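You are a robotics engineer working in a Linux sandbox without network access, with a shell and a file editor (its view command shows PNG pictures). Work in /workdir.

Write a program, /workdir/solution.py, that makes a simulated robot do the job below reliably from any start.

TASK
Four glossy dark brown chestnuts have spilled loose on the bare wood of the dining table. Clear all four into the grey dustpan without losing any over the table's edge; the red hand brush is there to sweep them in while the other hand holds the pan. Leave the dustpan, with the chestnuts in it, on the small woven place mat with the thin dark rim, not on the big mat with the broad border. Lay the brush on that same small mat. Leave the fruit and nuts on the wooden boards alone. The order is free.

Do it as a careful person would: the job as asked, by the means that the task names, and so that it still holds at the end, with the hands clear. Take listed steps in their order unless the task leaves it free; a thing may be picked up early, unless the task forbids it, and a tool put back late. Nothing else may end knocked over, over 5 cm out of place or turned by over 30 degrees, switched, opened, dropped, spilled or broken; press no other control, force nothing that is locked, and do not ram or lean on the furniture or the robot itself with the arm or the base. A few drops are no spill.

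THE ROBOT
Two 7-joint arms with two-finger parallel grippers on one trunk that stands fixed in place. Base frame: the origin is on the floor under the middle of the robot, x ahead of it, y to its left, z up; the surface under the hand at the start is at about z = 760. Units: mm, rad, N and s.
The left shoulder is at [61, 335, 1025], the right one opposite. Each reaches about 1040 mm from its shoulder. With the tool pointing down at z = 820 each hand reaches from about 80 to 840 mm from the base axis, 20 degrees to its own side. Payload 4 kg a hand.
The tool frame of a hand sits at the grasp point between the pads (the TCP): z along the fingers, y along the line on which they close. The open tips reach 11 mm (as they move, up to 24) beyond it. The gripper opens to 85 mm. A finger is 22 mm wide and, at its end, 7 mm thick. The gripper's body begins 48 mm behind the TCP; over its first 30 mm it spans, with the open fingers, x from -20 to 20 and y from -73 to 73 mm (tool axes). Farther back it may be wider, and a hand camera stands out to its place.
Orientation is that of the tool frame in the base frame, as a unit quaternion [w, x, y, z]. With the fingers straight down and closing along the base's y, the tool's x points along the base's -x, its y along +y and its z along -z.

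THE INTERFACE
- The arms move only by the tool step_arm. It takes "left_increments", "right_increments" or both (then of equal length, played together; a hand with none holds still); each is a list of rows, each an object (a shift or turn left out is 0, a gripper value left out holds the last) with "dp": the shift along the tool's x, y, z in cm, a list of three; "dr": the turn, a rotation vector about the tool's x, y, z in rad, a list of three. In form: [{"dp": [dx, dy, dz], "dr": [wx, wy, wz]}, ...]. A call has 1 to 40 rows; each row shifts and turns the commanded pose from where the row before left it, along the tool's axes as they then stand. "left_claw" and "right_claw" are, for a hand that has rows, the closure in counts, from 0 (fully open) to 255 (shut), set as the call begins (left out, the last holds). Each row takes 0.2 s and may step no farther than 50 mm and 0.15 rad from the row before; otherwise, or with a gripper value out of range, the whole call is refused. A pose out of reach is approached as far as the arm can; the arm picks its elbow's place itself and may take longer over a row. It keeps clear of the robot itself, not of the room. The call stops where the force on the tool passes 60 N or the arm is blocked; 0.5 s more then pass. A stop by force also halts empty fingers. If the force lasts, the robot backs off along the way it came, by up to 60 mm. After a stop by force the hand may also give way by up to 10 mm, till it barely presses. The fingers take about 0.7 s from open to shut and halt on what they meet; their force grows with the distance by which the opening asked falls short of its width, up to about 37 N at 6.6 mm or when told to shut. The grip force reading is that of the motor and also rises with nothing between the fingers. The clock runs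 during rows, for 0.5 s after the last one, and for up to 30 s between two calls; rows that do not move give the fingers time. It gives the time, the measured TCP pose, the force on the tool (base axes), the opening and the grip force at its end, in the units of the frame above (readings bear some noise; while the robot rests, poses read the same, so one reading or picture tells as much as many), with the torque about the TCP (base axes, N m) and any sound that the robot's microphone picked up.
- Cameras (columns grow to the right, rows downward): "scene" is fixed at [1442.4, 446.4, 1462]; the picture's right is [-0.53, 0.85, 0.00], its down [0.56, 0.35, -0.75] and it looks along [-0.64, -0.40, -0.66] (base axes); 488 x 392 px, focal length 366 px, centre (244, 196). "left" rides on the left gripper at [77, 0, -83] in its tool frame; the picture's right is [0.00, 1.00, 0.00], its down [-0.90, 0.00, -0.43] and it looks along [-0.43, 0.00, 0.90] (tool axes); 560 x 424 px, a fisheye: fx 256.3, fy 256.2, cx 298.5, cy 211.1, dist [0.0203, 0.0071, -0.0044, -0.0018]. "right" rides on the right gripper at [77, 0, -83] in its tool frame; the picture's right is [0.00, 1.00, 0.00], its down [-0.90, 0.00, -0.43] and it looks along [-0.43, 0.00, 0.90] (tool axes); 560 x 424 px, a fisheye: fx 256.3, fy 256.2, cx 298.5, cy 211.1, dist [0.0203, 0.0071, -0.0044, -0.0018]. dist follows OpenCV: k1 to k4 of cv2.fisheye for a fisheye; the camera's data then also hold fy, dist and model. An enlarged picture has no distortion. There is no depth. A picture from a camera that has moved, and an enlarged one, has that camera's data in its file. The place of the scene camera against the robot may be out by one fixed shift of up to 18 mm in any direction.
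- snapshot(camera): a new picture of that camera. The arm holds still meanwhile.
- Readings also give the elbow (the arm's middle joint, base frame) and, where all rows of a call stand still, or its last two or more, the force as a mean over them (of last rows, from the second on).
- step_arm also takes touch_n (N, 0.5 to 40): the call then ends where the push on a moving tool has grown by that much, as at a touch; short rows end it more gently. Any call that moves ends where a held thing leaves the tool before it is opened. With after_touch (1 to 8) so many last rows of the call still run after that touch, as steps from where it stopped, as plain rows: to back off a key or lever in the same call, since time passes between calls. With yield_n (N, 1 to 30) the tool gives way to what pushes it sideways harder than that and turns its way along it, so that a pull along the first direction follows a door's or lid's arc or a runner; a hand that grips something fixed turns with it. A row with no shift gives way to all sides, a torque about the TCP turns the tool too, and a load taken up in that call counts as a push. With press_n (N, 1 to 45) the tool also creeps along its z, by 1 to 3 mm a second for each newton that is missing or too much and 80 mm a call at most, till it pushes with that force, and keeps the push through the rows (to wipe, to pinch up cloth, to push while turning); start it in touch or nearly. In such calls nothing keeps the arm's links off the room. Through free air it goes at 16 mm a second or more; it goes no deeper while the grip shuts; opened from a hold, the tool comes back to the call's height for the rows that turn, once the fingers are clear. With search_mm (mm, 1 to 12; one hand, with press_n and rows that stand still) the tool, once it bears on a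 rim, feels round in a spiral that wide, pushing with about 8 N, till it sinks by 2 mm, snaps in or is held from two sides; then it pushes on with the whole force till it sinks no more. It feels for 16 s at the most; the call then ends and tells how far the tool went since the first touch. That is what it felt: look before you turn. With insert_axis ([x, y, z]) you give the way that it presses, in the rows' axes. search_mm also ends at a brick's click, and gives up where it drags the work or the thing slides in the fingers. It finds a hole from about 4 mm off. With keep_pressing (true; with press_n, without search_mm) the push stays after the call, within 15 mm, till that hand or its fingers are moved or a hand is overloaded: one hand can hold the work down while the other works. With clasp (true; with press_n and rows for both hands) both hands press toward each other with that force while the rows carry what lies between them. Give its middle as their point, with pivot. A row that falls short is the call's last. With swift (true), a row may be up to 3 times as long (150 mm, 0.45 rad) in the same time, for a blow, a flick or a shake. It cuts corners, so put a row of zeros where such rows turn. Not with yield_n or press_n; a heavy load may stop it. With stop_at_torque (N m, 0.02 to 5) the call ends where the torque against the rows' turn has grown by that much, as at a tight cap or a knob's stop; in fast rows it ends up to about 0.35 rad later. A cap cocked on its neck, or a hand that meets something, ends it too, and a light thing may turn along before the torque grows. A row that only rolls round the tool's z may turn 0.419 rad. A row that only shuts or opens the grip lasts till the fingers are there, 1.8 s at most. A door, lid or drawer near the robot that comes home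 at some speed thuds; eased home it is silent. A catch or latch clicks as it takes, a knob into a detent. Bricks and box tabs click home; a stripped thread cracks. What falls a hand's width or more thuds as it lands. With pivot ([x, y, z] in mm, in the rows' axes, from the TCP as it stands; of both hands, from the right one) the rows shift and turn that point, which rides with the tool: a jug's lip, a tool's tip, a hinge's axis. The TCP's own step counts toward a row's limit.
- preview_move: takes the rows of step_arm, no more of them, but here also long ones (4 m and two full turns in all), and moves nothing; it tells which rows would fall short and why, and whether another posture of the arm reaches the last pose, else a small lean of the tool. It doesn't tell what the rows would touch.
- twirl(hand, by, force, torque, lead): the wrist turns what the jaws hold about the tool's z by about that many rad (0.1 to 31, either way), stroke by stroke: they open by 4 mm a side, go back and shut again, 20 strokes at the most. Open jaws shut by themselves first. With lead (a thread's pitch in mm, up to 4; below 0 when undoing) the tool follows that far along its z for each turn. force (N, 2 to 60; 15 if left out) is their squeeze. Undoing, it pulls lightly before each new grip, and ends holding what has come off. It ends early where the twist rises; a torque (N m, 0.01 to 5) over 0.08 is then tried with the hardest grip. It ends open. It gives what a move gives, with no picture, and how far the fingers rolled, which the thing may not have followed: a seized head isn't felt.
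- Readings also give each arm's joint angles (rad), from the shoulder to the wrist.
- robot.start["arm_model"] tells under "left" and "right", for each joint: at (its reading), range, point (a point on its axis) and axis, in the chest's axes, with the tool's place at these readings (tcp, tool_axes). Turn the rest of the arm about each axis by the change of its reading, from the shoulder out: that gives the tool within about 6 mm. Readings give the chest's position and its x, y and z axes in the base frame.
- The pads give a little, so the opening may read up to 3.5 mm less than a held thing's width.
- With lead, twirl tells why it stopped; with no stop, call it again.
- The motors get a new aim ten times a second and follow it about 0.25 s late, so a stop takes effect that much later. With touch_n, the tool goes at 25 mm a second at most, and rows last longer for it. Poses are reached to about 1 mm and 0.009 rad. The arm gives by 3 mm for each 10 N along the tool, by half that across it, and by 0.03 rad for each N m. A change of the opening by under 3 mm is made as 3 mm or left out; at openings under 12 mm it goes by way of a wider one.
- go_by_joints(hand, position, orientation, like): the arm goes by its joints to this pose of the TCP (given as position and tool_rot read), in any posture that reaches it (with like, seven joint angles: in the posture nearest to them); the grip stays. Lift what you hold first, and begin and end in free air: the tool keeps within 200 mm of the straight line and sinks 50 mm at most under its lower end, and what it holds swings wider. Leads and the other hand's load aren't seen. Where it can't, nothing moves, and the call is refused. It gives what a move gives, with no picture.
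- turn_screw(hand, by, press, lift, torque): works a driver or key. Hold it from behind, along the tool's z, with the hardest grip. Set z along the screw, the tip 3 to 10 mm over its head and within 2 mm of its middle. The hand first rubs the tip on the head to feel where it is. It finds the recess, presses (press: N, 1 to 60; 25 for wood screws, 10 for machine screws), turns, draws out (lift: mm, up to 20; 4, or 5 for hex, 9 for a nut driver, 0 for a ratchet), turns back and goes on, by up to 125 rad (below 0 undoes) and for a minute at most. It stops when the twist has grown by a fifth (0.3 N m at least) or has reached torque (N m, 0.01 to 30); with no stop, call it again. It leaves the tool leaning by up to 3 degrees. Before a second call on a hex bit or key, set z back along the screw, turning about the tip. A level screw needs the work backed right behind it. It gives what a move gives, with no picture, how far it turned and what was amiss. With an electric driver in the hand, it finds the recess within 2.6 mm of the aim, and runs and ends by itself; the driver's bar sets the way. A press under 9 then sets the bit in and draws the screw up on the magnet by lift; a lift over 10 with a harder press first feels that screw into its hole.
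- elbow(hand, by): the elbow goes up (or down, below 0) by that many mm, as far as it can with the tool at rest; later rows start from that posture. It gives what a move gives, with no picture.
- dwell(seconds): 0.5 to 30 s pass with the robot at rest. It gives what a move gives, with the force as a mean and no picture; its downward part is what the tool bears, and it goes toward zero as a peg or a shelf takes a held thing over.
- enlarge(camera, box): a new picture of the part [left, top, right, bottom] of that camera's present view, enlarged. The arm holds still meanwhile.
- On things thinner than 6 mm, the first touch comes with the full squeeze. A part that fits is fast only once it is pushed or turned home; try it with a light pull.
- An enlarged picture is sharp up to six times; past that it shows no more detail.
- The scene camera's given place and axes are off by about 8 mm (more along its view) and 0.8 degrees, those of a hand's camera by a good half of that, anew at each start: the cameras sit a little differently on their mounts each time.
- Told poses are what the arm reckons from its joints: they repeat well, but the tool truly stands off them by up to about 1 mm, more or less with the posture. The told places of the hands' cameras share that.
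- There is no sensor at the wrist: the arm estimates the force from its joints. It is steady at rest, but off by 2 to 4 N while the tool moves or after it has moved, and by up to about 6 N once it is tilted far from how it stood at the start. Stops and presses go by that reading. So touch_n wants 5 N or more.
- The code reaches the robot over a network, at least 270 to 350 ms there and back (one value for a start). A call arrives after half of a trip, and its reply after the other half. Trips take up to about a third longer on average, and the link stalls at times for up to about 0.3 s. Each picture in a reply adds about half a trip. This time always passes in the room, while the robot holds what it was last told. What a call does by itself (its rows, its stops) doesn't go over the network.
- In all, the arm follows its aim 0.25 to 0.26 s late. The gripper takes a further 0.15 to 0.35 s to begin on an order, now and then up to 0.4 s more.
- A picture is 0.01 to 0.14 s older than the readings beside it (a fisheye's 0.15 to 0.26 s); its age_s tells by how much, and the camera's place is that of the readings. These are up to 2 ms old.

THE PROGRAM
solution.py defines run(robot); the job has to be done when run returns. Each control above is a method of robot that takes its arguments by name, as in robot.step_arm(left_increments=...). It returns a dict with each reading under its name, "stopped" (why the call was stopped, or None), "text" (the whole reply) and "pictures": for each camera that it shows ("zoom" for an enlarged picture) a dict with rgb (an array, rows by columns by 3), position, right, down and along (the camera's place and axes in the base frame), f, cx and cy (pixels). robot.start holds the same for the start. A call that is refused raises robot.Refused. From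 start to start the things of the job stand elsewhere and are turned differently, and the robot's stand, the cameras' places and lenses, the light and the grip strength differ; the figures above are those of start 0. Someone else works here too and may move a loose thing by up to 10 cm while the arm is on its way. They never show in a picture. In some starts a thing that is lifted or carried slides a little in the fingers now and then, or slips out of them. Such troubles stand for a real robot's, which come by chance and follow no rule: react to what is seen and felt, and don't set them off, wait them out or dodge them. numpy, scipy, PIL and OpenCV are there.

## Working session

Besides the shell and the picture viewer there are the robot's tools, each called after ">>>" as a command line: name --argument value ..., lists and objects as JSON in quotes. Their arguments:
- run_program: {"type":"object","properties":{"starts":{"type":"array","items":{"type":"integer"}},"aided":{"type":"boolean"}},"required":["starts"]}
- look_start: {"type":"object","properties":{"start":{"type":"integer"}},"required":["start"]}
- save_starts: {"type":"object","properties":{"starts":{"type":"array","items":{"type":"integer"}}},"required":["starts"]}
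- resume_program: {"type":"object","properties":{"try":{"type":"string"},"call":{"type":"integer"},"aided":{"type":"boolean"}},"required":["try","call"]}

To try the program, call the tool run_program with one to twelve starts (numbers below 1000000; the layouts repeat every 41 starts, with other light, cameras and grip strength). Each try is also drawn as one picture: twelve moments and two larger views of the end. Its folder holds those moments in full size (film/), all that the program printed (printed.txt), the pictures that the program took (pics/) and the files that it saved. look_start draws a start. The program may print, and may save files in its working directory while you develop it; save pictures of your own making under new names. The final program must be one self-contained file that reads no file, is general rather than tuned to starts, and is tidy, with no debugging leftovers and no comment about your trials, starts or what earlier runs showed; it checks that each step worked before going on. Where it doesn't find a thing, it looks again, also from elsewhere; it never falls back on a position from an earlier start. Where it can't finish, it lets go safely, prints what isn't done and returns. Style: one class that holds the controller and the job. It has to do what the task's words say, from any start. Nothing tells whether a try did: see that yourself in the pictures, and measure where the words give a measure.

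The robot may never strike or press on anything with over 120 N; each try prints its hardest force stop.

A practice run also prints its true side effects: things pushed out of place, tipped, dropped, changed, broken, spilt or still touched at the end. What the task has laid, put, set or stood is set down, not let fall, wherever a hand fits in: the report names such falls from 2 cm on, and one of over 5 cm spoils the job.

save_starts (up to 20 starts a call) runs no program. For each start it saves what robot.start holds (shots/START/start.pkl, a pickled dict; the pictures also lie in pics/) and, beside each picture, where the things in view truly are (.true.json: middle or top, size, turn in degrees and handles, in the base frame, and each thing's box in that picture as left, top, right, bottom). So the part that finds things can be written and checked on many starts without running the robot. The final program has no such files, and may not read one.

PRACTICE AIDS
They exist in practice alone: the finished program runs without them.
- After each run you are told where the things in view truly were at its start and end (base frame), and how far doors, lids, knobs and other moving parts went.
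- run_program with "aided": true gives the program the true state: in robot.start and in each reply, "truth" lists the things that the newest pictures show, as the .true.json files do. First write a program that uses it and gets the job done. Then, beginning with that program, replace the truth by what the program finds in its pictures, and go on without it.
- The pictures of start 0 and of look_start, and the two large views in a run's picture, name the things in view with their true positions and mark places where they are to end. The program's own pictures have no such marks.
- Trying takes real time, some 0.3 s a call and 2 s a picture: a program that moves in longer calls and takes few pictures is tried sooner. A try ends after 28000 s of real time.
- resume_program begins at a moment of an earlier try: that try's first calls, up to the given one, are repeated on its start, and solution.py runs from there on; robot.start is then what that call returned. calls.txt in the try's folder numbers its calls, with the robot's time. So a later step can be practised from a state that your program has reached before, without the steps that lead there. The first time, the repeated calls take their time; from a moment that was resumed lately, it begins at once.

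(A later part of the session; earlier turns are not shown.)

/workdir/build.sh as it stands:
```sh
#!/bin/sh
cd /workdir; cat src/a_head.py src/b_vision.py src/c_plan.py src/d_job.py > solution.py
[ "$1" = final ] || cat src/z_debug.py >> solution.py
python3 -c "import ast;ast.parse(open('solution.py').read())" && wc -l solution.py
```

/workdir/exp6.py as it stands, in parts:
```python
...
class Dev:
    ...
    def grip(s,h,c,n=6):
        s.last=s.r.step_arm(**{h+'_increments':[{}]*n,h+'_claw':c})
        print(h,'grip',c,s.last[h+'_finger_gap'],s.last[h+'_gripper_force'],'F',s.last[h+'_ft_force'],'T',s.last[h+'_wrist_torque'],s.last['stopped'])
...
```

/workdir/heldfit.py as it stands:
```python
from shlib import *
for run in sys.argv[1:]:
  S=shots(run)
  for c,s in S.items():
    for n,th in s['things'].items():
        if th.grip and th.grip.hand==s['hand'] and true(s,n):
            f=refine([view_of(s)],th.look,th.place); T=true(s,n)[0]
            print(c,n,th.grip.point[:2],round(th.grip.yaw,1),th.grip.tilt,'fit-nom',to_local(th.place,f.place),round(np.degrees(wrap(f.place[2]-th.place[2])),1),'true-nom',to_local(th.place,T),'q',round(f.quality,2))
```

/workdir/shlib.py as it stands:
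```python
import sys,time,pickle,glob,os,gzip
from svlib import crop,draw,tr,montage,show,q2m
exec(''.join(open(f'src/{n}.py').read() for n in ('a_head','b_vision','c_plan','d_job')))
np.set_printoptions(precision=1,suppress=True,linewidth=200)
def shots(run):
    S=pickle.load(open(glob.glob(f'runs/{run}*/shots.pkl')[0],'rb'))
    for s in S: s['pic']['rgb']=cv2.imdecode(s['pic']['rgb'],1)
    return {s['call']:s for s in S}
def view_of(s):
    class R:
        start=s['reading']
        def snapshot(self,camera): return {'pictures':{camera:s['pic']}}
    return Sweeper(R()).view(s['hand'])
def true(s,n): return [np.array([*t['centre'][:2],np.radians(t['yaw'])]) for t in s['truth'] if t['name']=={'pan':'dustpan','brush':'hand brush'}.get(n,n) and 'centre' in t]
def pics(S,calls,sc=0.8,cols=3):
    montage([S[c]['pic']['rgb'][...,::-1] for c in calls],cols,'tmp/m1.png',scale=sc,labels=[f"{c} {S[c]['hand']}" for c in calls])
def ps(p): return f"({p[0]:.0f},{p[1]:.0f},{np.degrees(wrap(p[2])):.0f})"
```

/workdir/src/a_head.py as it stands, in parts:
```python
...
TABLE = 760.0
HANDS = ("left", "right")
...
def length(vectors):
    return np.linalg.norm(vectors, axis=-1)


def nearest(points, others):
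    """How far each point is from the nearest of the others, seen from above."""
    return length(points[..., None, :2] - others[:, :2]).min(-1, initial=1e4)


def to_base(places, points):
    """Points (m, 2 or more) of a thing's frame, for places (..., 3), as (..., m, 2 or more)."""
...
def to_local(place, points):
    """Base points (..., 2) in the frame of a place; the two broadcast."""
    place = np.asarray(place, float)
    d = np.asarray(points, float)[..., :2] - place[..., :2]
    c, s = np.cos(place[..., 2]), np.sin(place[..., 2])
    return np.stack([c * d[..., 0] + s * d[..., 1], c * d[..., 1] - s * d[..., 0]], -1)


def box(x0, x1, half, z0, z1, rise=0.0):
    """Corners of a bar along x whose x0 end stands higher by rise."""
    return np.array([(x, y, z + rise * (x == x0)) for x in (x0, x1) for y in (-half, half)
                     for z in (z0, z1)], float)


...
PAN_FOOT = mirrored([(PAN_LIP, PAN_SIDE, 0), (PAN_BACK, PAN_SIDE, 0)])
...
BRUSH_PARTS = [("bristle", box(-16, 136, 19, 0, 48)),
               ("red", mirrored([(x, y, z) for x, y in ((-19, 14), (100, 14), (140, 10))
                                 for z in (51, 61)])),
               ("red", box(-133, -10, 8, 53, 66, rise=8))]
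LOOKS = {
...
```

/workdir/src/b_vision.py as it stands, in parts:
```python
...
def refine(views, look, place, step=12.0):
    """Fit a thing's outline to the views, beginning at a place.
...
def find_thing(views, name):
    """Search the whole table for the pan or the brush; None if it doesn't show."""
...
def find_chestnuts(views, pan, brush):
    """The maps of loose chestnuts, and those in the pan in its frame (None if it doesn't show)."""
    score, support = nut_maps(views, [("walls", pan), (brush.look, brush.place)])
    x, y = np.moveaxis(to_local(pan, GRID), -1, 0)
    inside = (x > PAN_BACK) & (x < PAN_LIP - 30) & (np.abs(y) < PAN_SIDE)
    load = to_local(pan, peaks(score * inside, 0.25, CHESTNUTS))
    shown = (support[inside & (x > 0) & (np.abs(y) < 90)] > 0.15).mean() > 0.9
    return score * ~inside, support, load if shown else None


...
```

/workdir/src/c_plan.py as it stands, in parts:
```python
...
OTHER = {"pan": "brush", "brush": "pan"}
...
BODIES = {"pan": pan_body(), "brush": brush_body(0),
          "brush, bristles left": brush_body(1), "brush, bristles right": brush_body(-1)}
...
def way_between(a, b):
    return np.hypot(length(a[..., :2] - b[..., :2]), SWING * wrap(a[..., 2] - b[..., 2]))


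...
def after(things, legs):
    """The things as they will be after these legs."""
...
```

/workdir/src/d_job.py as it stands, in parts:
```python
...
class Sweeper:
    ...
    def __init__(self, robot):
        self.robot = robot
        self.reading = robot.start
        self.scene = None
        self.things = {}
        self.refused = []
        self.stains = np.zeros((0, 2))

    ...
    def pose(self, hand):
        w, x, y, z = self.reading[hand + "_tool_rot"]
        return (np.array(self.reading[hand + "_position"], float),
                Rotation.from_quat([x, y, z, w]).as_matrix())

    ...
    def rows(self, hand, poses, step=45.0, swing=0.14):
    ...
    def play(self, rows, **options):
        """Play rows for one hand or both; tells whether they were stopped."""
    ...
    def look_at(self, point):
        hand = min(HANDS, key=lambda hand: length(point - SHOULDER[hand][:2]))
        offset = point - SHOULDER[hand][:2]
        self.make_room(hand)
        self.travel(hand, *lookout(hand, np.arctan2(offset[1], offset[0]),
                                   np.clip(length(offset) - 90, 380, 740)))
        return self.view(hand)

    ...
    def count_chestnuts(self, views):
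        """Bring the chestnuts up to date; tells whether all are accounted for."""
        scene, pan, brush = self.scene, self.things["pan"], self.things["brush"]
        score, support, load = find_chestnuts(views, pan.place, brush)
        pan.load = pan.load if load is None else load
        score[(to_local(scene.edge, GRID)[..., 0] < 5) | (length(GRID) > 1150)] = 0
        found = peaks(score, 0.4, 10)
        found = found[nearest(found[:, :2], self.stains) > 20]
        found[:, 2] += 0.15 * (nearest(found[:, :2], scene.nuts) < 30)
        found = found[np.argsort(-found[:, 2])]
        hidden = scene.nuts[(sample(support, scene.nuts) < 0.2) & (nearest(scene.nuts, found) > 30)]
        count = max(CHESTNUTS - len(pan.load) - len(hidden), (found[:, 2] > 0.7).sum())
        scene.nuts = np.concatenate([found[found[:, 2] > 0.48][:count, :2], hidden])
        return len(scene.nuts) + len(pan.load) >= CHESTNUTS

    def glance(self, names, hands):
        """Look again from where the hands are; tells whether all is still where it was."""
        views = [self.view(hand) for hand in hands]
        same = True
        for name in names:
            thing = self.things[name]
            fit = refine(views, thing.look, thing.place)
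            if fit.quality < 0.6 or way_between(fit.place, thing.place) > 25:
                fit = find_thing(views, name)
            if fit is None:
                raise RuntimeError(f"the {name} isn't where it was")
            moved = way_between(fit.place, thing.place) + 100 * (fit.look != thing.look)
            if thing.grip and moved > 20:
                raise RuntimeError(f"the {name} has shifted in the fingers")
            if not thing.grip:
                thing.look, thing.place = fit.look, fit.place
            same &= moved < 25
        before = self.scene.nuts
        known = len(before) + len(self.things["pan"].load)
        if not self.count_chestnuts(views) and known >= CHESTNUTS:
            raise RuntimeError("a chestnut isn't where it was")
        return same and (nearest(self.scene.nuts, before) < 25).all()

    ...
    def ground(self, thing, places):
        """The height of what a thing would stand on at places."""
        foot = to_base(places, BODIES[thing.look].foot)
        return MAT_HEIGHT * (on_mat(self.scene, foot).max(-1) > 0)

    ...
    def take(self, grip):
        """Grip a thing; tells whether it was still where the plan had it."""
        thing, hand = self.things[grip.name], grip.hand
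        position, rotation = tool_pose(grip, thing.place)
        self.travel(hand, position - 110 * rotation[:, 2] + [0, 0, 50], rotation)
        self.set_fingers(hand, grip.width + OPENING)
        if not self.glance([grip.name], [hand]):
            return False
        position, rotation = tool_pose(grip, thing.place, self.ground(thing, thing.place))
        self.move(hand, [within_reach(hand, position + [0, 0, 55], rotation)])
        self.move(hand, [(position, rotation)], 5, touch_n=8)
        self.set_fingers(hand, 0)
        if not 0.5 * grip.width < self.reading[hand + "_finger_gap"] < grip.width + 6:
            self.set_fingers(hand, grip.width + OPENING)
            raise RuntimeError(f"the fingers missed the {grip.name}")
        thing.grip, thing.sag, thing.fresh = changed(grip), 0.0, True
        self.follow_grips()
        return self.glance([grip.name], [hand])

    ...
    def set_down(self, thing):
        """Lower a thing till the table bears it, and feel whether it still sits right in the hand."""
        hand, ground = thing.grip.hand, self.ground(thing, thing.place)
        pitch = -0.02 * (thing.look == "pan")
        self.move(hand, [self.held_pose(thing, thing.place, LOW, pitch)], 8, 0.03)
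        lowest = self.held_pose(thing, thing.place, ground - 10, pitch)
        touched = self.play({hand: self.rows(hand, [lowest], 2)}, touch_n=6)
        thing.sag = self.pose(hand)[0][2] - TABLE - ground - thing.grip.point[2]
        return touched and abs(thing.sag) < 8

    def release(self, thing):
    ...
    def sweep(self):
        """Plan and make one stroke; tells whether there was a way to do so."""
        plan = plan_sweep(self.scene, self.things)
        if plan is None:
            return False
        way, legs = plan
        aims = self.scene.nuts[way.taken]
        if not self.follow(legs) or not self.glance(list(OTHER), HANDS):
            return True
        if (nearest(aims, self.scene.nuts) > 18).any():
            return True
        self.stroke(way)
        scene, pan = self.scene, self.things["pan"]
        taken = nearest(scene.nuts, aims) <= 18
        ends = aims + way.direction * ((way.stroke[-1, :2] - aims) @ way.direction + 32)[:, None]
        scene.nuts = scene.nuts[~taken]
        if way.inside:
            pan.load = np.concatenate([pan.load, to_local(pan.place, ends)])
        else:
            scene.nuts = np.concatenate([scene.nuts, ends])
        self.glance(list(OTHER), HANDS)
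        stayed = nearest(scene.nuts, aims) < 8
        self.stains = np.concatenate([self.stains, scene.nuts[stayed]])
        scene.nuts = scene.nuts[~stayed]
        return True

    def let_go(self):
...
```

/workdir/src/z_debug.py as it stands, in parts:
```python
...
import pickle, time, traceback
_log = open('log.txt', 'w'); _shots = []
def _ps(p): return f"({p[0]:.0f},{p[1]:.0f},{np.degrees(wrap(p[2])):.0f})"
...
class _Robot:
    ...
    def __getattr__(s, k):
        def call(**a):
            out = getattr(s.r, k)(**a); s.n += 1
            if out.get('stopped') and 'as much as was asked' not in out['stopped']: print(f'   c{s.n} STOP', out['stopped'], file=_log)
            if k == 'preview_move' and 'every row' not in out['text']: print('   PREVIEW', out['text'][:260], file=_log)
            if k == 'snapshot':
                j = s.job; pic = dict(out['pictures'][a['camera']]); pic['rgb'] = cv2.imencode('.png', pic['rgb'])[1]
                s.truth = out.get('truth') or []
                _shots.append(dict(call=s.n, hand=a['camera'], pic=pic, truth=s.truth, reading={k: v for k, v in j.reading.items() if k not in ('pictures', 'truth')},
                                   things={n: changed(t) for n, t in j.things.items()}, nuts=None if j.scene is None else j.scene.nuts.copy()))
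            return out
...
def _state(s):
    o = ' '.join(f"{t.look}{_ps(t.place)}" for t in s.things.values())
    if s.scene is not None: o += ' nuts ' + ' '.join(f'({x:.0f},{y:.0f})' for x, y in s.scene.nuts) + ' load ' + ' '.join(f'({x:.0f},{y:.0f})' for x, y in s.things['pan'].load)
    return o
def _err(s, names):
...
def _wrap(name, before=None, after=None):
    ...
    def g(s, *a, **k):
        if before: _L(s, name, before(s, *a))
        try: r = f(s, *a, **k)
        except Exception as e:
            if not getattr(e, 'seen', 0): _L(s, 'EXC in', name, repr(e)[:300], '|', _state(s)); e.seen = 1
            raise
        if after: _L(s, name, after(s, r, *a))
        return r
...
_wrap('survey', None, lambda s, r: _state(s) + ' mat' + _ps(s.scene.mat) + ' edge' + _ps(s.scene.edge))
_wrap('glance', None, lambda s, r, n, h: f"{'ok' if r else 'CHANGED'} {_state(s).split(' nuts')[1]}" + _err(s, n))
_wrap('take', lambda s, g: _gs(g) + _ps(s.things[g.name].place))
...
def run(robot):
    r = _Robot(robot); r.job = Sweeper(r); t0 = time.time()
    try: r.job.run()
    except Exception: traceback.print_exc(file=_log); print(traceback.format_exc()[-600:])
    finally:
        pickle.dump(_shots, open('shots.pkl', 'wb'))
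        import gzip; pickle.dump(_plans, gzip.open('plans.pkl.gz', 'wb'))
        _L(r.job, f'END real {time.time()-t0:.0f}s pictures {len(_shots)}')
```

View /workdir/tmp/m1.png

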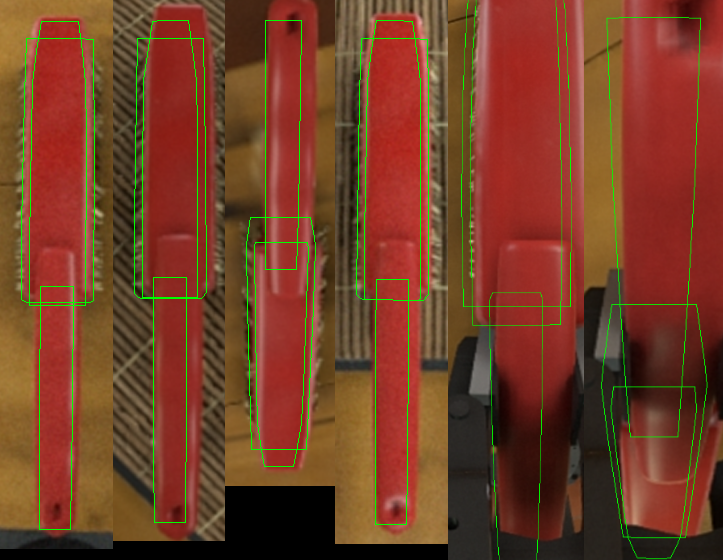

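```bash
cd /workdir; python3 - <<'EOF'
def rep(a,b):
    global s
    assert s.count(a)==1,(s.count(a),a)
    s=s.replace(a,b)
p='src/a_head.py'; s=open(p).read()
rep("((-19, 14), (100, 14), (140, 10))","((-21, 16), (100, 16), (141, 11))")
rep("box(-133, -10, 8, 53, 66, rise=8)","box(-137, -10, 9.5, 53, 66, rise=8)")
open(p,'w').write(s)
p='src/b_vision.py'; s=open(p).read()
rep("(support[inside & (x > 0) & (np.abs(y) < 90)] > 0.15).mean() > 0.9","(support[(np.abs(x - 65) < 45) & (np.abs(y) < 85)] > 0.12).mean() > 0.9")
open(p,'w').write(s)
p='src/d_job.py'; s=open(p).read()
rep('''        views = [self.view(hand) for hand in hands]
        same = True
        for name in names:
            thing = self.things[name]
            fit = refine(views, thing.look, thing.place)
            if fit.quality < 0.6 or way_between(fit.place, thing.place) > 25:
                fit = find_thing(views, name)
            if fit is None:
                raise RuntimeError(f"the {name} isn't where it was")
            moved = way_between(fit.place, thing.place) + 100 * (fit.look != thing.look)
            if thing.grip and moved > 20:
                raise RuntimeError(f"the {name} has shifted in the fingers")
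            if not thing.grip:
                thing.look, thing.place = fit.look, fit.place
            same &= moved < 25
        before''','''        views, same = [self.view(hand) for hand in names.values()], True
        for name, view in zip(names, views):
            thing = self.things[name]
            fit = refine([view], thing.look, thing.place)
            if thing.grip:
                shift = np.diff(to_base([fit.place, thing.place], [thing.grip.point]), axis=0)
                if fit.quality < 0.6 or length(shift).max() > 25:
                    raise RuntimeError(f"the {name} has shifted in the fingers")
                continue
            if fit.quality < 0.6 or way_between(fit.place, thing.place) > 25:
                fit, same = find_thing(views, name), False
            if fit is None:
                raise RuntimeError(f"the {name} isn't where it was")
            thing.look, thing.place = fit.look, fit.place
        before''')
rep('''    def glance(self, names, hands):
        """Look again from where the hands are; tells whether all is still where it was."""''','''    def glance(self, **names):
        """Look at things, each by the hand that is over it; tells whether all is where it was."""''')
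s=s.replace("self.glance([grip.name], [hand])","self.glance(**{grip.name: hand})")
s=s.replace("self.glance(list(OTHER), HANDS)","self.glance(pan=way.pan_grip.hand, brush=way.grip.hand)")
rep('''        foot = to_base(places, BODIES[thing.look].foot)
        return MAT''','''        foot = to_base(places, PAN_FOOT if thing.look == "pan" else BODIES[thing.look].foot)
        return MAT''')
rep('''        touched = self.play({hand: self.rows(hand, [lowest], 2)}, touch_n=6)
        thing.sag = self.pose(hand)[0][2] - TABLE - ground - thing.grip.point[2]
        return touched and abs(thing.sag) < 8
''','''        for _ in range(2):
            self.play({hand: self.rows(hand, [lowest], 2)}, touch_n=6)
            sag = self.pose(hand)[0][2] - TABLE - ground - thing.grip.point[2]
            if sag < thing.sag + 3:
                break
        thing.sag = sag
''')
rep("np.clip(length(offset) - 90, 380, 740)","np.clip(length(offset) - 20, 290, 740)")
open(p,'w').write(s)
p='src/z_debug.py'; s=open(p).read()
rep("lambda s, r, n, h: f\"{'ok' if r else 'CHANGED'} {_state(s).split(' nuts')[1]}\" + _err(s, n))","lambda s, r, **n: f\"{'ok' if r else 'CHANGED'} {_state(s).split(' nuts')[1]}\" + _err(s, n))")
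rep("after(s, r, *a))","after(s, r, *a, **k))")
rep("out = getattr(s.r, k)(**a); s.n += 1","t0 = time.time(); out = getattr(s.r, k)(**a); s.n += 1; _times[k] = _times.get(k, 0) + round(time.time() - t0, 1)\n            if k == 'step_arm':\n                h = 'left' if 'left_increments' in a else 'right'\n                print(s.n, out['time_s'], f'r{time.time()-t0:.1f}', h, len(a[h+'_increments']), a.get('touch_n', ''), out[h+'_position'], 'F', out[h+'_ft_force'], out[h+'_wrist_torque'], out[h+'_finger_gap'], (out['stopped'] or '')[:50], file=_calls, flush=True)")
rep("_shots = []","_shots = []; _times = {}; _calls = open('moves.txt', 'w')")
rep("pictures {len(_shots)}')","pictures {len(_shots)} ' + ' '.join(f'{k} {v:.0f}' for k, v in _times.items()))")
open(p,'w').write(s)
EOF
python3 test_survey.py | grep -v '^    ' | cut -c1-120; python3 heldfit.py 013 | grep brush; ./build.sh
```

```text
 0 | pan  -0  -3 -0.3 q0.84 | brush   3  -3 -0.3 q0.80 | mat  -2   4  0.0| edge 326 0.2 t 3.3
 1 | pan -10   2  0.0 q0.85 | brush  -6  -2 -0.4 q0.75 | mat   4   4  0.0| edge 317 0.5 t 3.4
 2 | pan   2  -5  0.3 q0.96 | brush   5  -1 -0.0 q0.82 | mat   4  -1  0.0| edge 323 0.0 t 3.5
 6 | pan  -4  -6  0.3 q0.92 | brush   2  -5  0.4 q0.80 | mat   4   5  0.5| edge 323 0.7 t 3.6
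 7 | pan  -2  -1 -0.3 q0.93 | brush  -0  -4  0.3 q0.77 | mat   4   4  0.0| edge 321 0.2 t 3.6
 9 | pan  -1  -2  0.3 q0.89 | brush   2  -2  0.6 q0.83 | mat  -4  -2 -0.2| edge 328 0.0 t 3.3
11 | pan  -2  -6  0.0 q0.84 | brush   4  -2 -0.5 q0.79 | mat  -4  -8  0.0| edge 328 0.2 t 3.6
17 | pan   6  -2  1.3 q0.81 | brush   5   2  0.1 q0.78 | mat  -2   4  0.3| edge 331 -44.7 t 3.3
22 | pan  -7  -4  0.0 q0.88 | brush   4   4  0.1 q0.84 | mat  -1   6  0.2| edge 324 45.4 t 3.1
25 | pan  -2  -1 -0.7 q0.87 | brush   0  -3  0.3 q0.82 | mat   1   1  0.0| edge 323 0.2 t 3.3
27 | pan   4   2 -0.6 q0.80 | brush  -2   2  0.0 q0.69 | mat   4  -2  0.0| edge 321 0.2 t 3.6
32 | pan  -4  -4 -0.3 q0.87 | brush  -1   2  0.0 q0.77 | mat   6   4  0.0| edge 323 0.2 t 3.2
28 brush [-45.   0.] 0 0.3 fit-nom [-5.3 -0.9] 0.0 true-nom [-1.1 -1.1] q 0.97
115 brush [-45.   0.] 0 0.3 fit-nom [ 0.  -6.3] 4.0 true-nom [-7.5  1.2] q 0.99
128 brush [-45.   0.] 0 0.3 fit-nom [-22.5  -7.2] 0.0 true-nom [-6.6  0.7] q 0.95
138 brush [-45.   0.] 0 0.3 fit-nom [ 0.7 -5.4] -1.3 true-nom [-7.9  0.5] q 0.96
192 brush [-45.   0.] 3.1 0 fit-nom [-3.  10.8] 2.6 true-nom [7.5 0.3] q 0.86
199 brush [-45.   0.] 3.1 0 fit-nom [3.  2.6] -1.7 true-nom [ 8.6 -0.6] q 0.98
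207 brush [-45.   0.] 3.1 0 fit-nom [1.5 2.1] -1.7 true-nom [9.  0.3] q 0.96
231 brush [-45.   0.] 0 0.3 fit-nom [ 3.  -1.8] -0.7 true-nom [-3.7  0.1] q 0.97
1615 solution.py
```

```bash
cd /workdir; python3 - <<'EOF'
def rep(a,b):
    global s
    assert s.count(a)==1,(s.count(a),a)
    s=s.replace(a,b)
p='src/d_job.py'; s=open(p).read()
rep("length(shift).max() > 25","length(shift).max() > 35")
rep("self.stains = np.zeros((0, 2))","self.misses = np.zeros((0, 2))")
rep("        found = found[nearest(found[:, :2], self.stains) > 20]\n","        found = found[(length(found[:, None, :2] - self.misses) < 15).sum(1) < 2]\n")
rep('''        stayed = nearest(scene.nuts, aims) < 8
        self.stains = np.concatenate([self.stains, scene.nuts[stayed]])
        scene.nuts = scene.nuts[~stayed]
        return True
''','''        missed = scene.nuts[nearest(scene.nuts, aims) < 12]
        if len(missed):
            self.misses = np.concatenate([self.misses, missed])
            raise RuntimeError("the brush didn't move what looks like a chestnut")
        return True
''')
open(p,'w').write(s)
EOF
./build.sh
```

```text
1616 solution.py
```

>>> run_program --starts '[17,22,12,0]' --aided true

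```text
start 17: the program ran to its end; ended at 632 s after 304 calls; force stops 0; side effects: none; picture: runs/014_start17/film.png
truly, at the start (base frame, mm): chestnut middle [265.0, -457.0, 769.0], turned 13.0 degrees; dustpan top [613.0, -842.0, 765.0], turned 114.0 degrees; chestnut middle [505.0, -605.0, 770.0], turned 175.0 degrees; chestnut middle [262.0, -636.0, 769.0], turned 44.0 degrees; chestnut middle [300.0, -827.0, 769.0], turned 142.0 degrees; dustpan middle [629.0, -876.0, 792.0], turned 114.0 degrees; bamboo place mat middle [771.0, -374.0, 762.0], turned 45.0 degrees; hand brush middle [373.0, -470.0, 799.0], turned 57.0 degrees
truly, at the end (base frame, mm): chestnut middle [797.0, -464.0, 777.0], turned 115.0 degrees; dustpan top [803.0, -417.0, 768.0], turned -45.0 degrees; chestnut middle [812.0, -404.0, 777.0], turned -173.0 degrees; chestnut middle [798.0, -432.0, 777.0], turned 107.0 degrees; chestnut middle [767.0, -458.0, 777.0], turned -116.0 degrees; dustpan middle [776.0, -391.0, 795.0], turned -45.0 degrees; bamboo place mat middle [771.0, -375.0, 762.0], turned 45.0 degrees; hand brush middle [590.0, -223.0, 802.0], turned 45.0 degrees; torch spark button middle [209.0, -961.0, 908.0], slid to -0.0 (shut 0.0, open 4.0); torch gas valve middle [230.0, -980.0, 887.0], turned to 0.0 degrees (shut 0.0, open 90.0); cook's torch middle [196.0, -990.0, 832.0], turned -25.0 degrees
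truly, parts that move: torch spark button slides from 0 (shut) to 4 (open) mm: -0 at the start, -0 to -0 on the way, -0 at the end; torch gas valve turns from 0 (shut) to 90 (open) degrees: 0 at the start, 0 to 0 on the way, 0 at the end
Done: the pan with the chestnuts and the brush are on the small mat.

start 22: the program ran to its end; ended at 768 s after 330 calls; force stops 0; side effects: none; picture: runs/014_start22/film.png
truly, at the start (base frame, mm): chestnut middle [544.0, 323.0, 769.0], turned 144.0 degrees; dustpan top [774.0, 676.0, 765.0], turned -144.0 degrees; chestnut middle [431.0, 397.0, 770.0], turned 60.0 degrees; chestnut middle [764.0, 146.0, 769.0], turned -176.0 degrees; chestnut middle [710.0, 317.0, 769.0], turned -103.0 degrees; dustpan middle [805.0, 699.0, 792.0], turned -144.0 degrees; bamboo place mat middle [410.0, 806.0, 762.0], turned 135.0 degrees; hand brush middle [420.0, 508.0, 799.0], turned 48.0 degrees
truly, at the end (base frame, mm): chestnut middle [533.0, 867.0, 777.0], turned -103.0 degrees; dustpan top [484.0, 874.0, 768.0], turned 45.0 degrees; chestnut middle [503.0, 898.0, 777.0], turned -8.0 degrees; chestnut middle [488.0, 872.0, 777.0], turned -53.0 degrees; chestnut middle [511.0, 846.0, 777.0], turned -56.0 degrees; dustpan middle [457.0, 847.0, 795.0], turned 45.0 degrees; bamboo place mat middle [408.0, 808.0, 762.0], turned 135.0 degrees; hand brush middle [271.0, 682.0, 802.0], turned -45.0 degrees
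truly, parts that move: torch spark button slides from 0 (shut) to 4 (open) mm: -0 at the start, -0 to -0 on the way, -0 at the end; torch gas valve turns from 0 (shut) to 90 (open) degrees: 0 at the start, 0 to 0 on the way, 0 at the end
Done: the pan with the chestnuts and the brush are on the small mat.

start 12: the program ran to its end; ended at 607 s after 292 calls; force stops 0; side effects: none; picture: runs/014_start12/film.png
truly, at the start (base frame, mm): chestnut middle [714.0, -305.0, 769.0], turned -32.0 degrees; dustpan top [900.0, -210.0, 765.0], turned 180.0 degrees; chestnut middle [571.0, -397.0, 770.0], turned 36.0 degrees; chestnut middle [616.0, -140.0, 769.0], turned 170.0 degrees; chestnut middle [809.0, -486.0, 769.0], turned -121.0 degrees; dustpan middle [938.0, -210.0, 792.0], turned 180.0 degrees; bamboo place mat middle [810.0, 230.0, 762.0], turned 90.0 degrees; hand brush middle [640.0, 5.0, 799.0], turned 3.0 degrees
truly, at the end (base frame, mm): chestnut middle [900.0, 202.0, 777.0], turned 89.0 degrees; dustpan top [889.0, 212.0, 768.0], turned 0.0 degrees; chestnut middle [918.0, 245.0, 777.0], turned 93.0 degrees; chestnut middle [871.0, 198.0, 776.0], turned -50.0 degrees; chestnut middle [927.0, 212.0, 777.0], turned -49.0 degrees; dustpan middle [852.0, 212.0, 795.0], turned 0.0 degrees; bamboo place mat middle [810.0, 230.0, 762.0], turned 90.0 degrees; hand brush middle [607.0, 218.0, 802.0], turned 90.0 degrees; tealight block middle [662.0, 685.0, 785.0], turned -57.0 degrees
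truly, parts that move: torch spark button slides from 0 (shut) to 4 (open) mm: -0 at the start, -0 to -0 on the way, -0 at the end; torch gas valve turns from 0 (shut) to 90 (open) degrees: 0 at the start, 0 to 0 on the way, 0 at the end
Looking again, as the pan has slid in the fingers.
Looking again, as the brush has shifted in the fingers.
Done: the pan with the chestnuts and the brush are on the small mat.

start 0: the program ran to its end; ended at 469 s after 205 calls; force stops 0; side effects: none; picture: runs/014_start0/film.png
truly, at the start (base frame, mm): chestnut middle [637.0, -153.0, 769.0], turned -53.0 degrees; dustpan top [905.0, -252.0, 765.0], turned -169.0 degrees; chestnut middle [587.0, -32.0, 770.0], turned 48.0 degrees; chestnut middle [716.0, -425.0, 769.0], turned 94.0 degrees; chestnut middle [668.0, -453.0, 769.0], turned 105.0 degrees; dustpan middle [942.0, -245.0, 792.0], turned -169.0 degrees; bamboo place mat middle [810.0, 230.0, 762.0], turned 90.0 degrees; hand brush middle [771.0, -20.0, 799.0], turned -180.0 degrees
truly, at the end (base frame, mm): chestnut middle [943.0, 194.0, 777.0], turned 61.0 degrees; dustpan top [917.0, 202.0, 768.0], turned 0.0 degrees; chestnut middle [947.0, 163.0, 777.0], turned 159.0 degrees; chestnut middle [946.0, 225.0, 777.0], turned -162.0 degrees; chestnut middle [914.0, 166.0, 777.0], turned -138.0 degrees; dustpan middle [879.0, 202.0, 795.0], turned 0.0 degrees; bamboo place mat middle [810.0, 230.0, 762.0], turned 90.0 degrees; hand brush middle [638.0, 233.0, 802.0], turned 75.0 degrees; tealight block middle [662.0, 685.0, 785.0], turned -57.0 degrees
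truly, parts that move: torch spark button slides from 0 (shut) to 4 (open) mm: -0 at the start, -0 to -0 on the way, -0 at the end; torch gas valve turns from 0 (shut) to 90 (open) degrees: 0 at the start, 0 to 0 on the way, 0 at the end
Done: the pan with the chestnuts and the brush are on the small mat.
```

```bash
cd /workdir; tail -qn1 runs/014*/log.txt
```

```text
[468 c205] END real 1670s pictures 54 go_by_joints 192 snapshot 150 step_arm 1227 preview_move 67
[606 c292] END real 2197s pictures 84 go_by_joints 298 snapshot 211 step_arm 1589 preview_move 65
[631 c304] END real 2360s pictures 77 go_by_joints 256 snapshot 189 step_arm 1771 preview_move 107
[767 c330] END real 2754s pictures 72 go_by_joints 344 snapshot 187 step_arm 1991 preview_move 182
```

```bash
cd /workdir; cat > lg.py <<'EOF'
import sys,re,glob
# compact log: python3 lg.py RUNPREFIX [-g]  (-g keeps the glances)
for f in sorted(glob.glob(f'runs/{sys.argv[1]}/log.txt')):
    print('==',f)
    for l in open(f):
        l=l.rstrip()
        if ' glance ok' in l and '-g' not in sys.argv: continue
        if '-b' in sys.argv and re.search(r'\] (take|carry|stroke sag|follow|look_at|let_go)',l): continue
        l=re.sub(r' j\[.*','',l) if '-j' not in sys.argv else l
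        print(l[:210])
EOF
python3 lg.py 014_start12; python3 lg.py 014_start22
```

```text
== runs/014_start12/log.txt
[36 c19] survey pan(944,-212,-179) brush(645,6,3) nuts (622,-140) (812,-490) (578,-398) (720,-305) load  mat(816,234,0) edge(490,0,0)
[36 c19] follow bP.P
[50 c20] take brush:r(-45, 0)+0.3(645,6,3)
[74 c33] carry brush (551,-176,-15) sag 1.6
[74 c33] take pan:l(45, -121)-1.0(944,-212,-179)
[108 c46] carry pan (800,125,-135)(750,225,-105)(725,225,-90) sag -0.4
[113 c48] take pan:l(-85, 0)+0.75(726,224,-90)
[147 c62] carry pan (681,79,-105) sag 1.6
[147 c64] stroke IN 1 cost 633 (551,-176,-15)->(598,1,-15)
[165 c70] stroke sag 1.4
[165 c72] follow b
[178 c77] carry brush (525,-400,-15)(483,-422,-15) sag 1.4
[178 c79] stroke IN 1 cost 518 (483,-422,-15)->(598,2,-15)
[208 c87] stroke sag 1.7
[208 c89] follow bP
[221 c94] carry brush (550,-275,-30)(625,-350,-30)(655,-358,0) sag 1.7
[232 c100] carry pan (715,-78,-90) sag 9.9
[232 c100] EXC in follow RuntimeError('the pan has slid in the fingers') | pan(715,-79,-90) brush(656,-358,0) nuts (715,-305) (812,-490) load (76,-4) (73,34)
[232 c100] let_go
[275 c127] survey pan(721,-66,-91) brush(660,-359,0) nuts (720,-305) (812,-490) load (75,-5) (74,33) mat(816,234,0) edge(490,0,0)
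[275 c127] follow Pb
[286 c128] take pan:l(-85, 0)+0.75(721,-66,-91)
[314 c142] carry pan (721,-66,-91) sag 0.5
[314 c142] take brush:r(-45, 0)+0.3(660,-359,0)
[336 c155] carry brush (657,-357,-1) sag -0.2
[336 c157] stroke IN 1 cost 102 (657,-357,-1)->(660,-162,-1)
[355 c164] stroke sag -0.4
[355 c166] follow Pb
[366 c171] carry pan (800,-50,-75) sag 0.5
[375 c176] carry brush (669,-473,-30) sag -0.3
[375 c178] EXC in glance RuntimeError('the brush has shifted in the fingers') | pan(800,-49,-75) brush(669,-475,-30) nuts (795,-485) load (47,-2) (74,36) (77,-4)
[375 c178] let_go
[420 c205] survey pan(805,-43,-75) brush(672,-477,-30) nuts (812,-488) load (75,32) (52,-8) (78,-7) mat(816,234,0) edge(490,0,0)
[420 c205] follow Pb
[432 c206] take pan:l(-85, 0)+0.75(805,-43,-75)
[456 c219] carry pan (805,-43,-75) sag 0.6
[456 c219] take brush:r(-45, 0)+0.3(672,-477,-30)
[480 c232] carry brush (708,-488,-30) sag 1.2
[480 c234] stroke gather 1 cost 658 (708,-488,-30)->(802,-326,-30)
[498 c240] stroke sag 1.6
[498 c242] follow b
[509 c247] carry brush (800,-375,-30)(825,-425,0)(841,-422,14) sag 1.1
[509 c249] stroke IN 1 cost 174 (841,-422,14)->(771,-152,14)
[532 c256] stroke sag 2.2
[532 c258] follow P.b.
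[547 c263] carry pan (856,214,0) sag 0.9
[571 c271] carry brush (625,100,90)(606,224,90) sag 2.7
[577 c273] let_go
[606 c292] survey pan(856,217,0) brush(612,223,90) nuts  load (27,-14) (72,31) (79,1) (52,-12) mat(816,234,-180) edge(490,0,0)
[606 c292] END real 2197s pictures 84 go_by_joints 298 snapshot 211 step_arm 1589 preview_move 65
== runs/014_start22/log.txt
[38 c19] look_at [160. 680.]
[47 c22] survey pan(806,705,-144) brush(417,513,48) nuts (430,400) (710,322) (765,150) (545,328) load  mat(408,812,45) edge(378,383,45)
[47 c22] follow B.bP.P
[47 c22] take brush:l(-45, 0)+0(417,513,48)
[87 c35] carry brush (450,525,45)(550,475,0)(725,375,15)(750,250,30) sag -0.2
[96 c38] take brush:r(-45, 0)+0.7(749,249,30)
[125 c51] carry brush (726,264,45) sag 0.7
[125 c51] take pan:l(20, -121)-0.4(806,705,-144)
[152 c64] carry pan (550,600,-60) sag 1.0
[156 c66] take pan:l(-85, 0)+0.75(550,600,-60)
[188 c79] carry pan (497,578,-45) sag 0.8
[188 c81] stroke IN 1 cost 807 (726,264,45)->(523,467,45)
[212 c88] stroke sag 0.9
[212 c90] follow bP
[228 c95] carry brush (728,78,15) sag 1.0
[242 c100] carry pan (550,575,-45)(700,425,-45)(714,364,-75) sag 0.3
[242 c102] stroke IN 1 cost 548 (728,78,15)->(681,255,15)
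[261 c108] stroke sag 0.9
[261 c110] follow Pb
[277 c116] carry pan (600,500,-45)(500,600,-45) sag 3.1
[289 c121] carry brush (600,225,90)(502,222,105) sag -5.2
[289 c123] stroke gather 1 cost 1378 (502,222,105)->(625,255,105)
[306 c130] stroke sag -0.4
[306 c132] follow bP
[318 c137] carry brush (650,250,60)(626,282,30) sag -0.3
[327 c142] carry pan (538,554,-60) sag 2.4
[327 c144] stroke IN 1 cost 502 (626,282,30)->(534,440,30)
[345 c150] stroke sag 0.2
[345 c152] follow b.b.P.pB.B
[374 c157] carry brush (850,100,15)(875,100,15) sag 0.1
[379 c159] take brush:r(-105, 0)+0.8(875,101,15)
[402 c172] carry brush (925,100,15) sag 0.5
[430 c181] carry pan (650,400,0)(650,225,75) sag 2.0
[447 c184] take pan:r(-85, 0)+0.75(651,224,75)
[474 c197] carry pan (650,150,105) sag 1.1
[474 c197] take brush:l(-45, 0)+0.7(926,100,15)
[505 c210] carry brush (950,100,-15)(850,275,-60)(700,500,-60) sag 2.5
[510 c212] take brush:l(-45, 0)+0.3(700,501,-60)
[537 c225] carry brush (450,575,-105)(450,550,-120)(444,526,-120) sag 0.2
[537 c227] stroke gather 1 cost 3559 (444,526,-120)->(554,463,-120)
[552 c233] stroke sag 0.4
[552 c235] follow pB
[563 c240] carry pan (700,100,90) sag 1.1
[572 c245] carry brush (450,425,-90)(446,421,-75) sag 0.4
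[572 c247] stroke gather 1 cost 809 (446,421,-75)->(626,469,-75)
[591 c254] stroke sag 4.1
[591 c256] follow Bp
[604 c261] carry brush (525,475,-45)(525,500,-30)(575,500,0)(612,450,0) sag 4.0
[613 c266] carry pan (672,171,90) sag 1.2
[613 c268] stroke IN 1 cost 444 (612,450,0)->(612,268,0)
[631 c274] stroke sag 3.8
[631 c276] follow B.p.P.
[651 c281] carry brush (274,677,-45) sag 4.3
[674 c289] carry pan (600,375,90) sag 1.4
[684 c292] take pan:l(-85, 0)+0.75(600,374,90)
[720 c306] carry pan (475,800,60)(457,848,45) sag 1.4
[724 c308] let_go
[758 c327] look_at [200. 670.]
[767 c330] survey pan(454,852,46) brush(269,687,-44) nuts  load (73,4) (71,-40) (41,-42) (45,-3) mat(406,814,45) edge(378,383,45)
[767 c330] END real 2754s pictures 72 go_by_joints 344 snapshot 187 step_arm 1991 preview_move 182
```

```bash
cd /workdir; awk '$1>=95 && $1<=102' runs/014_start12/moves.txt | cut -c1-170; echo; awk '$6==6 && NF>10' runs/014_start12/moves.txt | cut -c1-150 | head -20; python3 lg.py 014_start17 | cut -c1-150; python3 - <<'EOF'
from shlib import *
S=shots('014_start12')
pics(S,[71,88,177,178,233,234])
for c in (177,178):
  s=S[c]
  for n,th in s['things'].items():
    if th.grip.hand==s['hand']:
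        f=refine([view_of(s)],th.look,th.place); print(c,n,to_local(th.place,f.place),f.quality,f.seen,to_local(th.place,true(s,n)[0]))
EOF
```

```text
96 222.5 r5.0 left 2  [703.7, 162.6, 816.4] F [1.4, -0.2, -5.0] [0.21, -0.03, -0.23] 22.0 
97 226.6 r18.7 left 16  [714.4, 5.2, 817.7] F [1.2, 0.3, -5.0] [-0.14, -0.03, -0.21] 22.0 
98 228.1 r7.0 left 3  [714.7, 5.7, 817.3] F [0.2, 0.8, -2.2] [-0.18, -0.07, -0.17] 22.0 
99 229.8 r7.8 left 12 6 [715.5, 5.5, 813.8] F [1.4, 1.0, 1.3] [0.12, 0.16, -0.36] 22.0 stopped in row 5 (left hand): the force on the too
100 231.6 r7.2 left 11 6 [714.8, 5.5, 813.9] F [0.0, 0.9, -0.3] [-0.18, -0.29, -0.14] 22.0 stopped in row 5 (left hand): the force on the too
101 233.0 r6.3 right 3  [611.3, -358.3, 834.3] F [0.4, 1.0, -4.8] [-0.23, 0.03, -0.12] 22.0 
102 235.6 r9.6 right 12 6 [610.8, -358.2, 823.6] F [-0.2, 1.2, -2.9] [-0.22, -0.05, 0.0] 22.0 stopped in row 9 (right hand): the force on the to

33 74.3 r7.7 right 12 6 [506.7, -163.8, 823.6] F [-0.3, 2.3, -2.3] [-0.38, -0.01, -0.07] 22.0 stopped in row 8 (right hand): the force on the to
46 108.0 r8.3 left 11 6 [604.9, 178.6, 790.6] F [1.9, 0.0, 0.5] [-0.48, 0.49, 0.38] 2.8 stopped in row 8 (left hand): the force on the too
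61 145.1 r6.2 left 11 6 [702.7, 160.4, 810.4] F [0.5, 1.8, -1.2] [0.03, -0.04, -0.06] 22.0 stopped in row 5 (left hand): the force on the too
62 146.8 r5.9 left 8 6 [703.6, 161.5, 808.6] F [0.7, 0.9, 1.0] [0.01, 0.02, -0.05] 22.0 stopped in row 4 (left hand): the force on the too
70 164.8 r9.0 right 12 6 [522.9, -106.4, 823.4] F [-0.5, 1.3, -2.6] [-0.2, -0.08, -0.05] 22.0 stopped in row 9 (right hand): the force on the to
77 177.8 r11.0 right 12 6 [439.8, -409.9, 823.4] F [1.4, 0.5, -1.1] [-0.04, 0.15, -0.05] 22.0 stopped in row 9 (right hand): the force on the to
87 207.5 r10.2 right 12 6 [522.2, -106.0, 823.7] F [-0.1, 1.3, -1.6] [-0.13, 0.03, -0.01] 22.0 stopped in row 8 (right hand): the force on the to
94 220.9 r9.8 right 12 6 [611.1, -357.7, 823.7] F [-0.4, 2.1, -1.3] [-0.23, -0.13, -0.13] 22.0 stopped in row 9 (right hand): the force on the to
99 229.8 r7.8 left 12 6 [715.5, 5.5, 813.8] F [1.4, 1.0, 1.3] [0.12, 0.16, -0.36] 22.0 stopped in row 5 (left hand): the force on the too
100 231.6 r7.2 left 11 6 [714.8, 5.5, 813.9] F [0.0, 0.9, -0.3] [-0.18, -0.29, -0.14] 22.0 stopped in row 5 (left hand): the force on the too
102 235.6 r9.6 right 12 6 [610.8, -358.2, 823.6] F [-0.2, 1.2, -2.9] [-0.22, -0.05, 0.0] 22.0 stopped in row 9 (right hand): the force on the to
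106 244.4 r10.2 left 12 6 [715.3, 5.7, 813.7] F [0.2, -0.4, -0.6] [0.17, -0.19, -0.17] 22.0 stopped in row 9 (left hand): the force on the too
141 311.7 r7.4 left 13 6 [722.1, 18.4, 810.4] F [0.0, -0.1, -3.1] [0.04, 0.03, 0.12] 22.0 stopped in row 5 (left hand): the force on the too
142 313.8 r8.1 left 10 6 [721.9, 19.8, 804.5] F [-0.8, 0.1, -1.3] [0.23, -0.13, 0.12] 22.0 stopped in row 6 (left hand): the force on the too
155 336.1 r9.4 right 12 6 [612.3, -356.5, 821.8] F [0.0, 1.2, -2.2] [-0.26, 0.15, 0.04] 22.0 stopped in row 8 (right hand): the force on the to
164 355.4 r11.2 right 12 6 [613.8, -287.5, 821.6] F [-2.0, 0.8, -1.5] [-0.2, -0.43, -0.1] 22.0 stopped in row 9 (right hand): the force on the to
171 366.1 r11.6 left 12 6 [778.6, 32.9, 804.5] F [2.0, -0.1, -1.8] [0.09, 0.16, -0.16] 22.0 stopped in row 10 (left hand): the force on the to
176 375.4 r10.3 right 12 6 [629.7, -451.9, 821.7] F [-0.3, 2.2, -1.5] [-0.24, 0.1, -0.12] 22.0 stopped in row 9 (right hand): the force on the to
180 380.6 r11.5 right 12 6 [629.8, -451.7, 822.0] F [-0.7, 1.3, -2.5] [-0.08, -0.09, -0.11] 22.0 stopped in row 9 (right hand): the force on the to
184 389.1 r10.6 left 11 6 [778.0, 33.2, 804.5] F [1.5, 1.4, -0.5] [0.03, 0.24, -0.15] 22.0 stopped in row 8 (left hand): the force on the too
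== runs/014_start17/log.txt
[34 c19] look_at [ 140. -840.]
[44 c22] look_at [ 120. -480.]
[46 c24] survey pan(633,-874,113) brush(372,-469,57) nuts (508,-598) (268,-630) (305,-818) (270,-450) load  mat(769,-370,135) edge(343,-336,-44)
[46 c24] follow b.p.Pb
[46 c24] take brush:r(-45, 0)+0.3(372,-469,57)
[88 c37] carry brush (350,-575,90)(325,-600,90) sag -0.4
[92 c39] take pan:r(20, 121)-0.75(633,-874,113)
[129 c53] carry pan (725,-625,165)(700,-475,-135)(575,-375,-120)(550,-375,-105) sag 1.1
[139 c56] take pan:l(-85, 0)+0.75(550,-375,-105)
[164 c69] carry pan (566,-379,-105) sag 1.4
[164 c69] take brush:r(-45, 0)+0.3(326,-600,90)
[196 c82] carry brush (325,-675,60)(375,-700,15)(450,-675,0)(450,-650,-15)(436,-633,-15) sag 0.4
[196 c84] stroke IN 1 cost 1053 (436,-633,-15)->(483,-457,-15)
[214 c90] stroke sag 0.4
[214 c92] follow b
[228 c97] carry brush (425,-725,-30)(244,-836,-45) sag 0.1
[228 c99] stroke gather 1 cost 868 (244,-836,-45)->(426,-655,-45)
[248 c106] stroke sag 0.4
[248 c108] follow bP
[258 c113] carry brush (435,-706,0) sag 0.3
[267 c118] carry pan (495,-426,-90) sag 0.9
[267 c120] glance CHANGED  (462,-655) (280,-615) (280,-450) load (73,-4) Epan(-8,0,-0.2 z794 t1) Ebrush(-4,-1,0.2 z799 t0) Enuts 6 28 17
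[267 c120] follow b
[267 c122] stroke IN 1 cost 154 (432,-708,-0)->(433,-523,-0)
[286 c128] stroke sag 0.3
[286 c130] follow b
[298 c135] carry brush (275,-725,30)(189,-666,60) sag 0.8
[298 c137] glance CHANGED  (258,-640) (280,-450) load (71,-34) (61,1) Epan(-8,1,-0.1 z794 t1) Ebrush(-4,1,-0.2 z799 t0) Enuts 6 17
[298 c137] follow b
[308 c142] carry brush (183,-713,75) sag 0.5
[308 c144] stroke gather 1 cost 581 (183,-713,75)->(431,-780,75)
[328 c151] stroke sag 0.2
[328 c153] follow b
[340 c158] carry brush (375,-800,75)(375,-825,75)(375,-850,60)(400,-850,45)(434,-753,-0) sag 0.5
[340 c160] stroke IN 1 cost 168 (434,-753,-0)->(434,-523,-0)
[361 c167] stroke sag 0.3
[361 c169] follow Pb.b
[375 c174] carry pan (700,-250,-90) sag 1.5
[384 c179] carry brush (325,-650,60) sag 0.3
[388 c181] take brush:r(-45, 0)-0(325,-650,60)
[419 c194] carry brush (275,-625,105)(259,-575,105) sag -0.2
[419 c196] stroke gather 1 cost 2949 (259,-575,105)->(507,-508,105)
[439 c203] stroke sag 0.0
[439 c205] follow Pb
[450 c210] carry pan (750,-250,-75) sag 1.2
[457 c215] carry brush (482,-454,105) sag -3.0
[457 c217] stroke gather 1 cost 2587 (482,-454,105)->(556,-434,105)
[469 c223] stroke sag -4.2
[469 c225] follow b
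[479 c230] carry brush (451,-382,30) sag -3.1
[479 c232] stroke gather 1 cost 1906 (451,-382,30)->(580,-604,30)
[499 c239] stroke sag -4.0
[499 c241] follow bP
[511 c246] carry brush (525,-600,30)(525,-650,15)(600,-675,15)(651,-641,15) sag -3.9
[521 c251] carry pan (637,-356,-75) sag 1.2
[521 c253] stroke IN 1 cost 776 (651,-641,15)->(604,-465,15)
[538 c259] stroke sag -4.2
[538 c261] follow bP.b.
[552 c267] carry brush (625,-650,0) sag -0.8
[561 c272] carry pan (769,-384,-45) sag 0.9
[585 c280] carry brush (500,-525,45)(500,-325,45)(591,-222,45) sag -0.4
[590 c282] let_go
[622 c301] look_at [ 180. -700.]
[631 c304] survey pan(773,-382,-45) brush(586,-220,46) nuts  load (41,16) (46,-53) (71,-32) (50,-11) mat(770,-370,135) edge(343,-336,-44)
[631 c304] END real 2360s pictures 77 go_by_joints 256 snapshot 189 step_arm 1771 preview_move 107
177 pan [1.5 5.1] 0.9606819788564727 28688.665771484375 [-3.3 -0.8]
178 brush [-36.   -3.6] 0.9031035817660505 7272.254943847656 [-1.6 -0.4]
```

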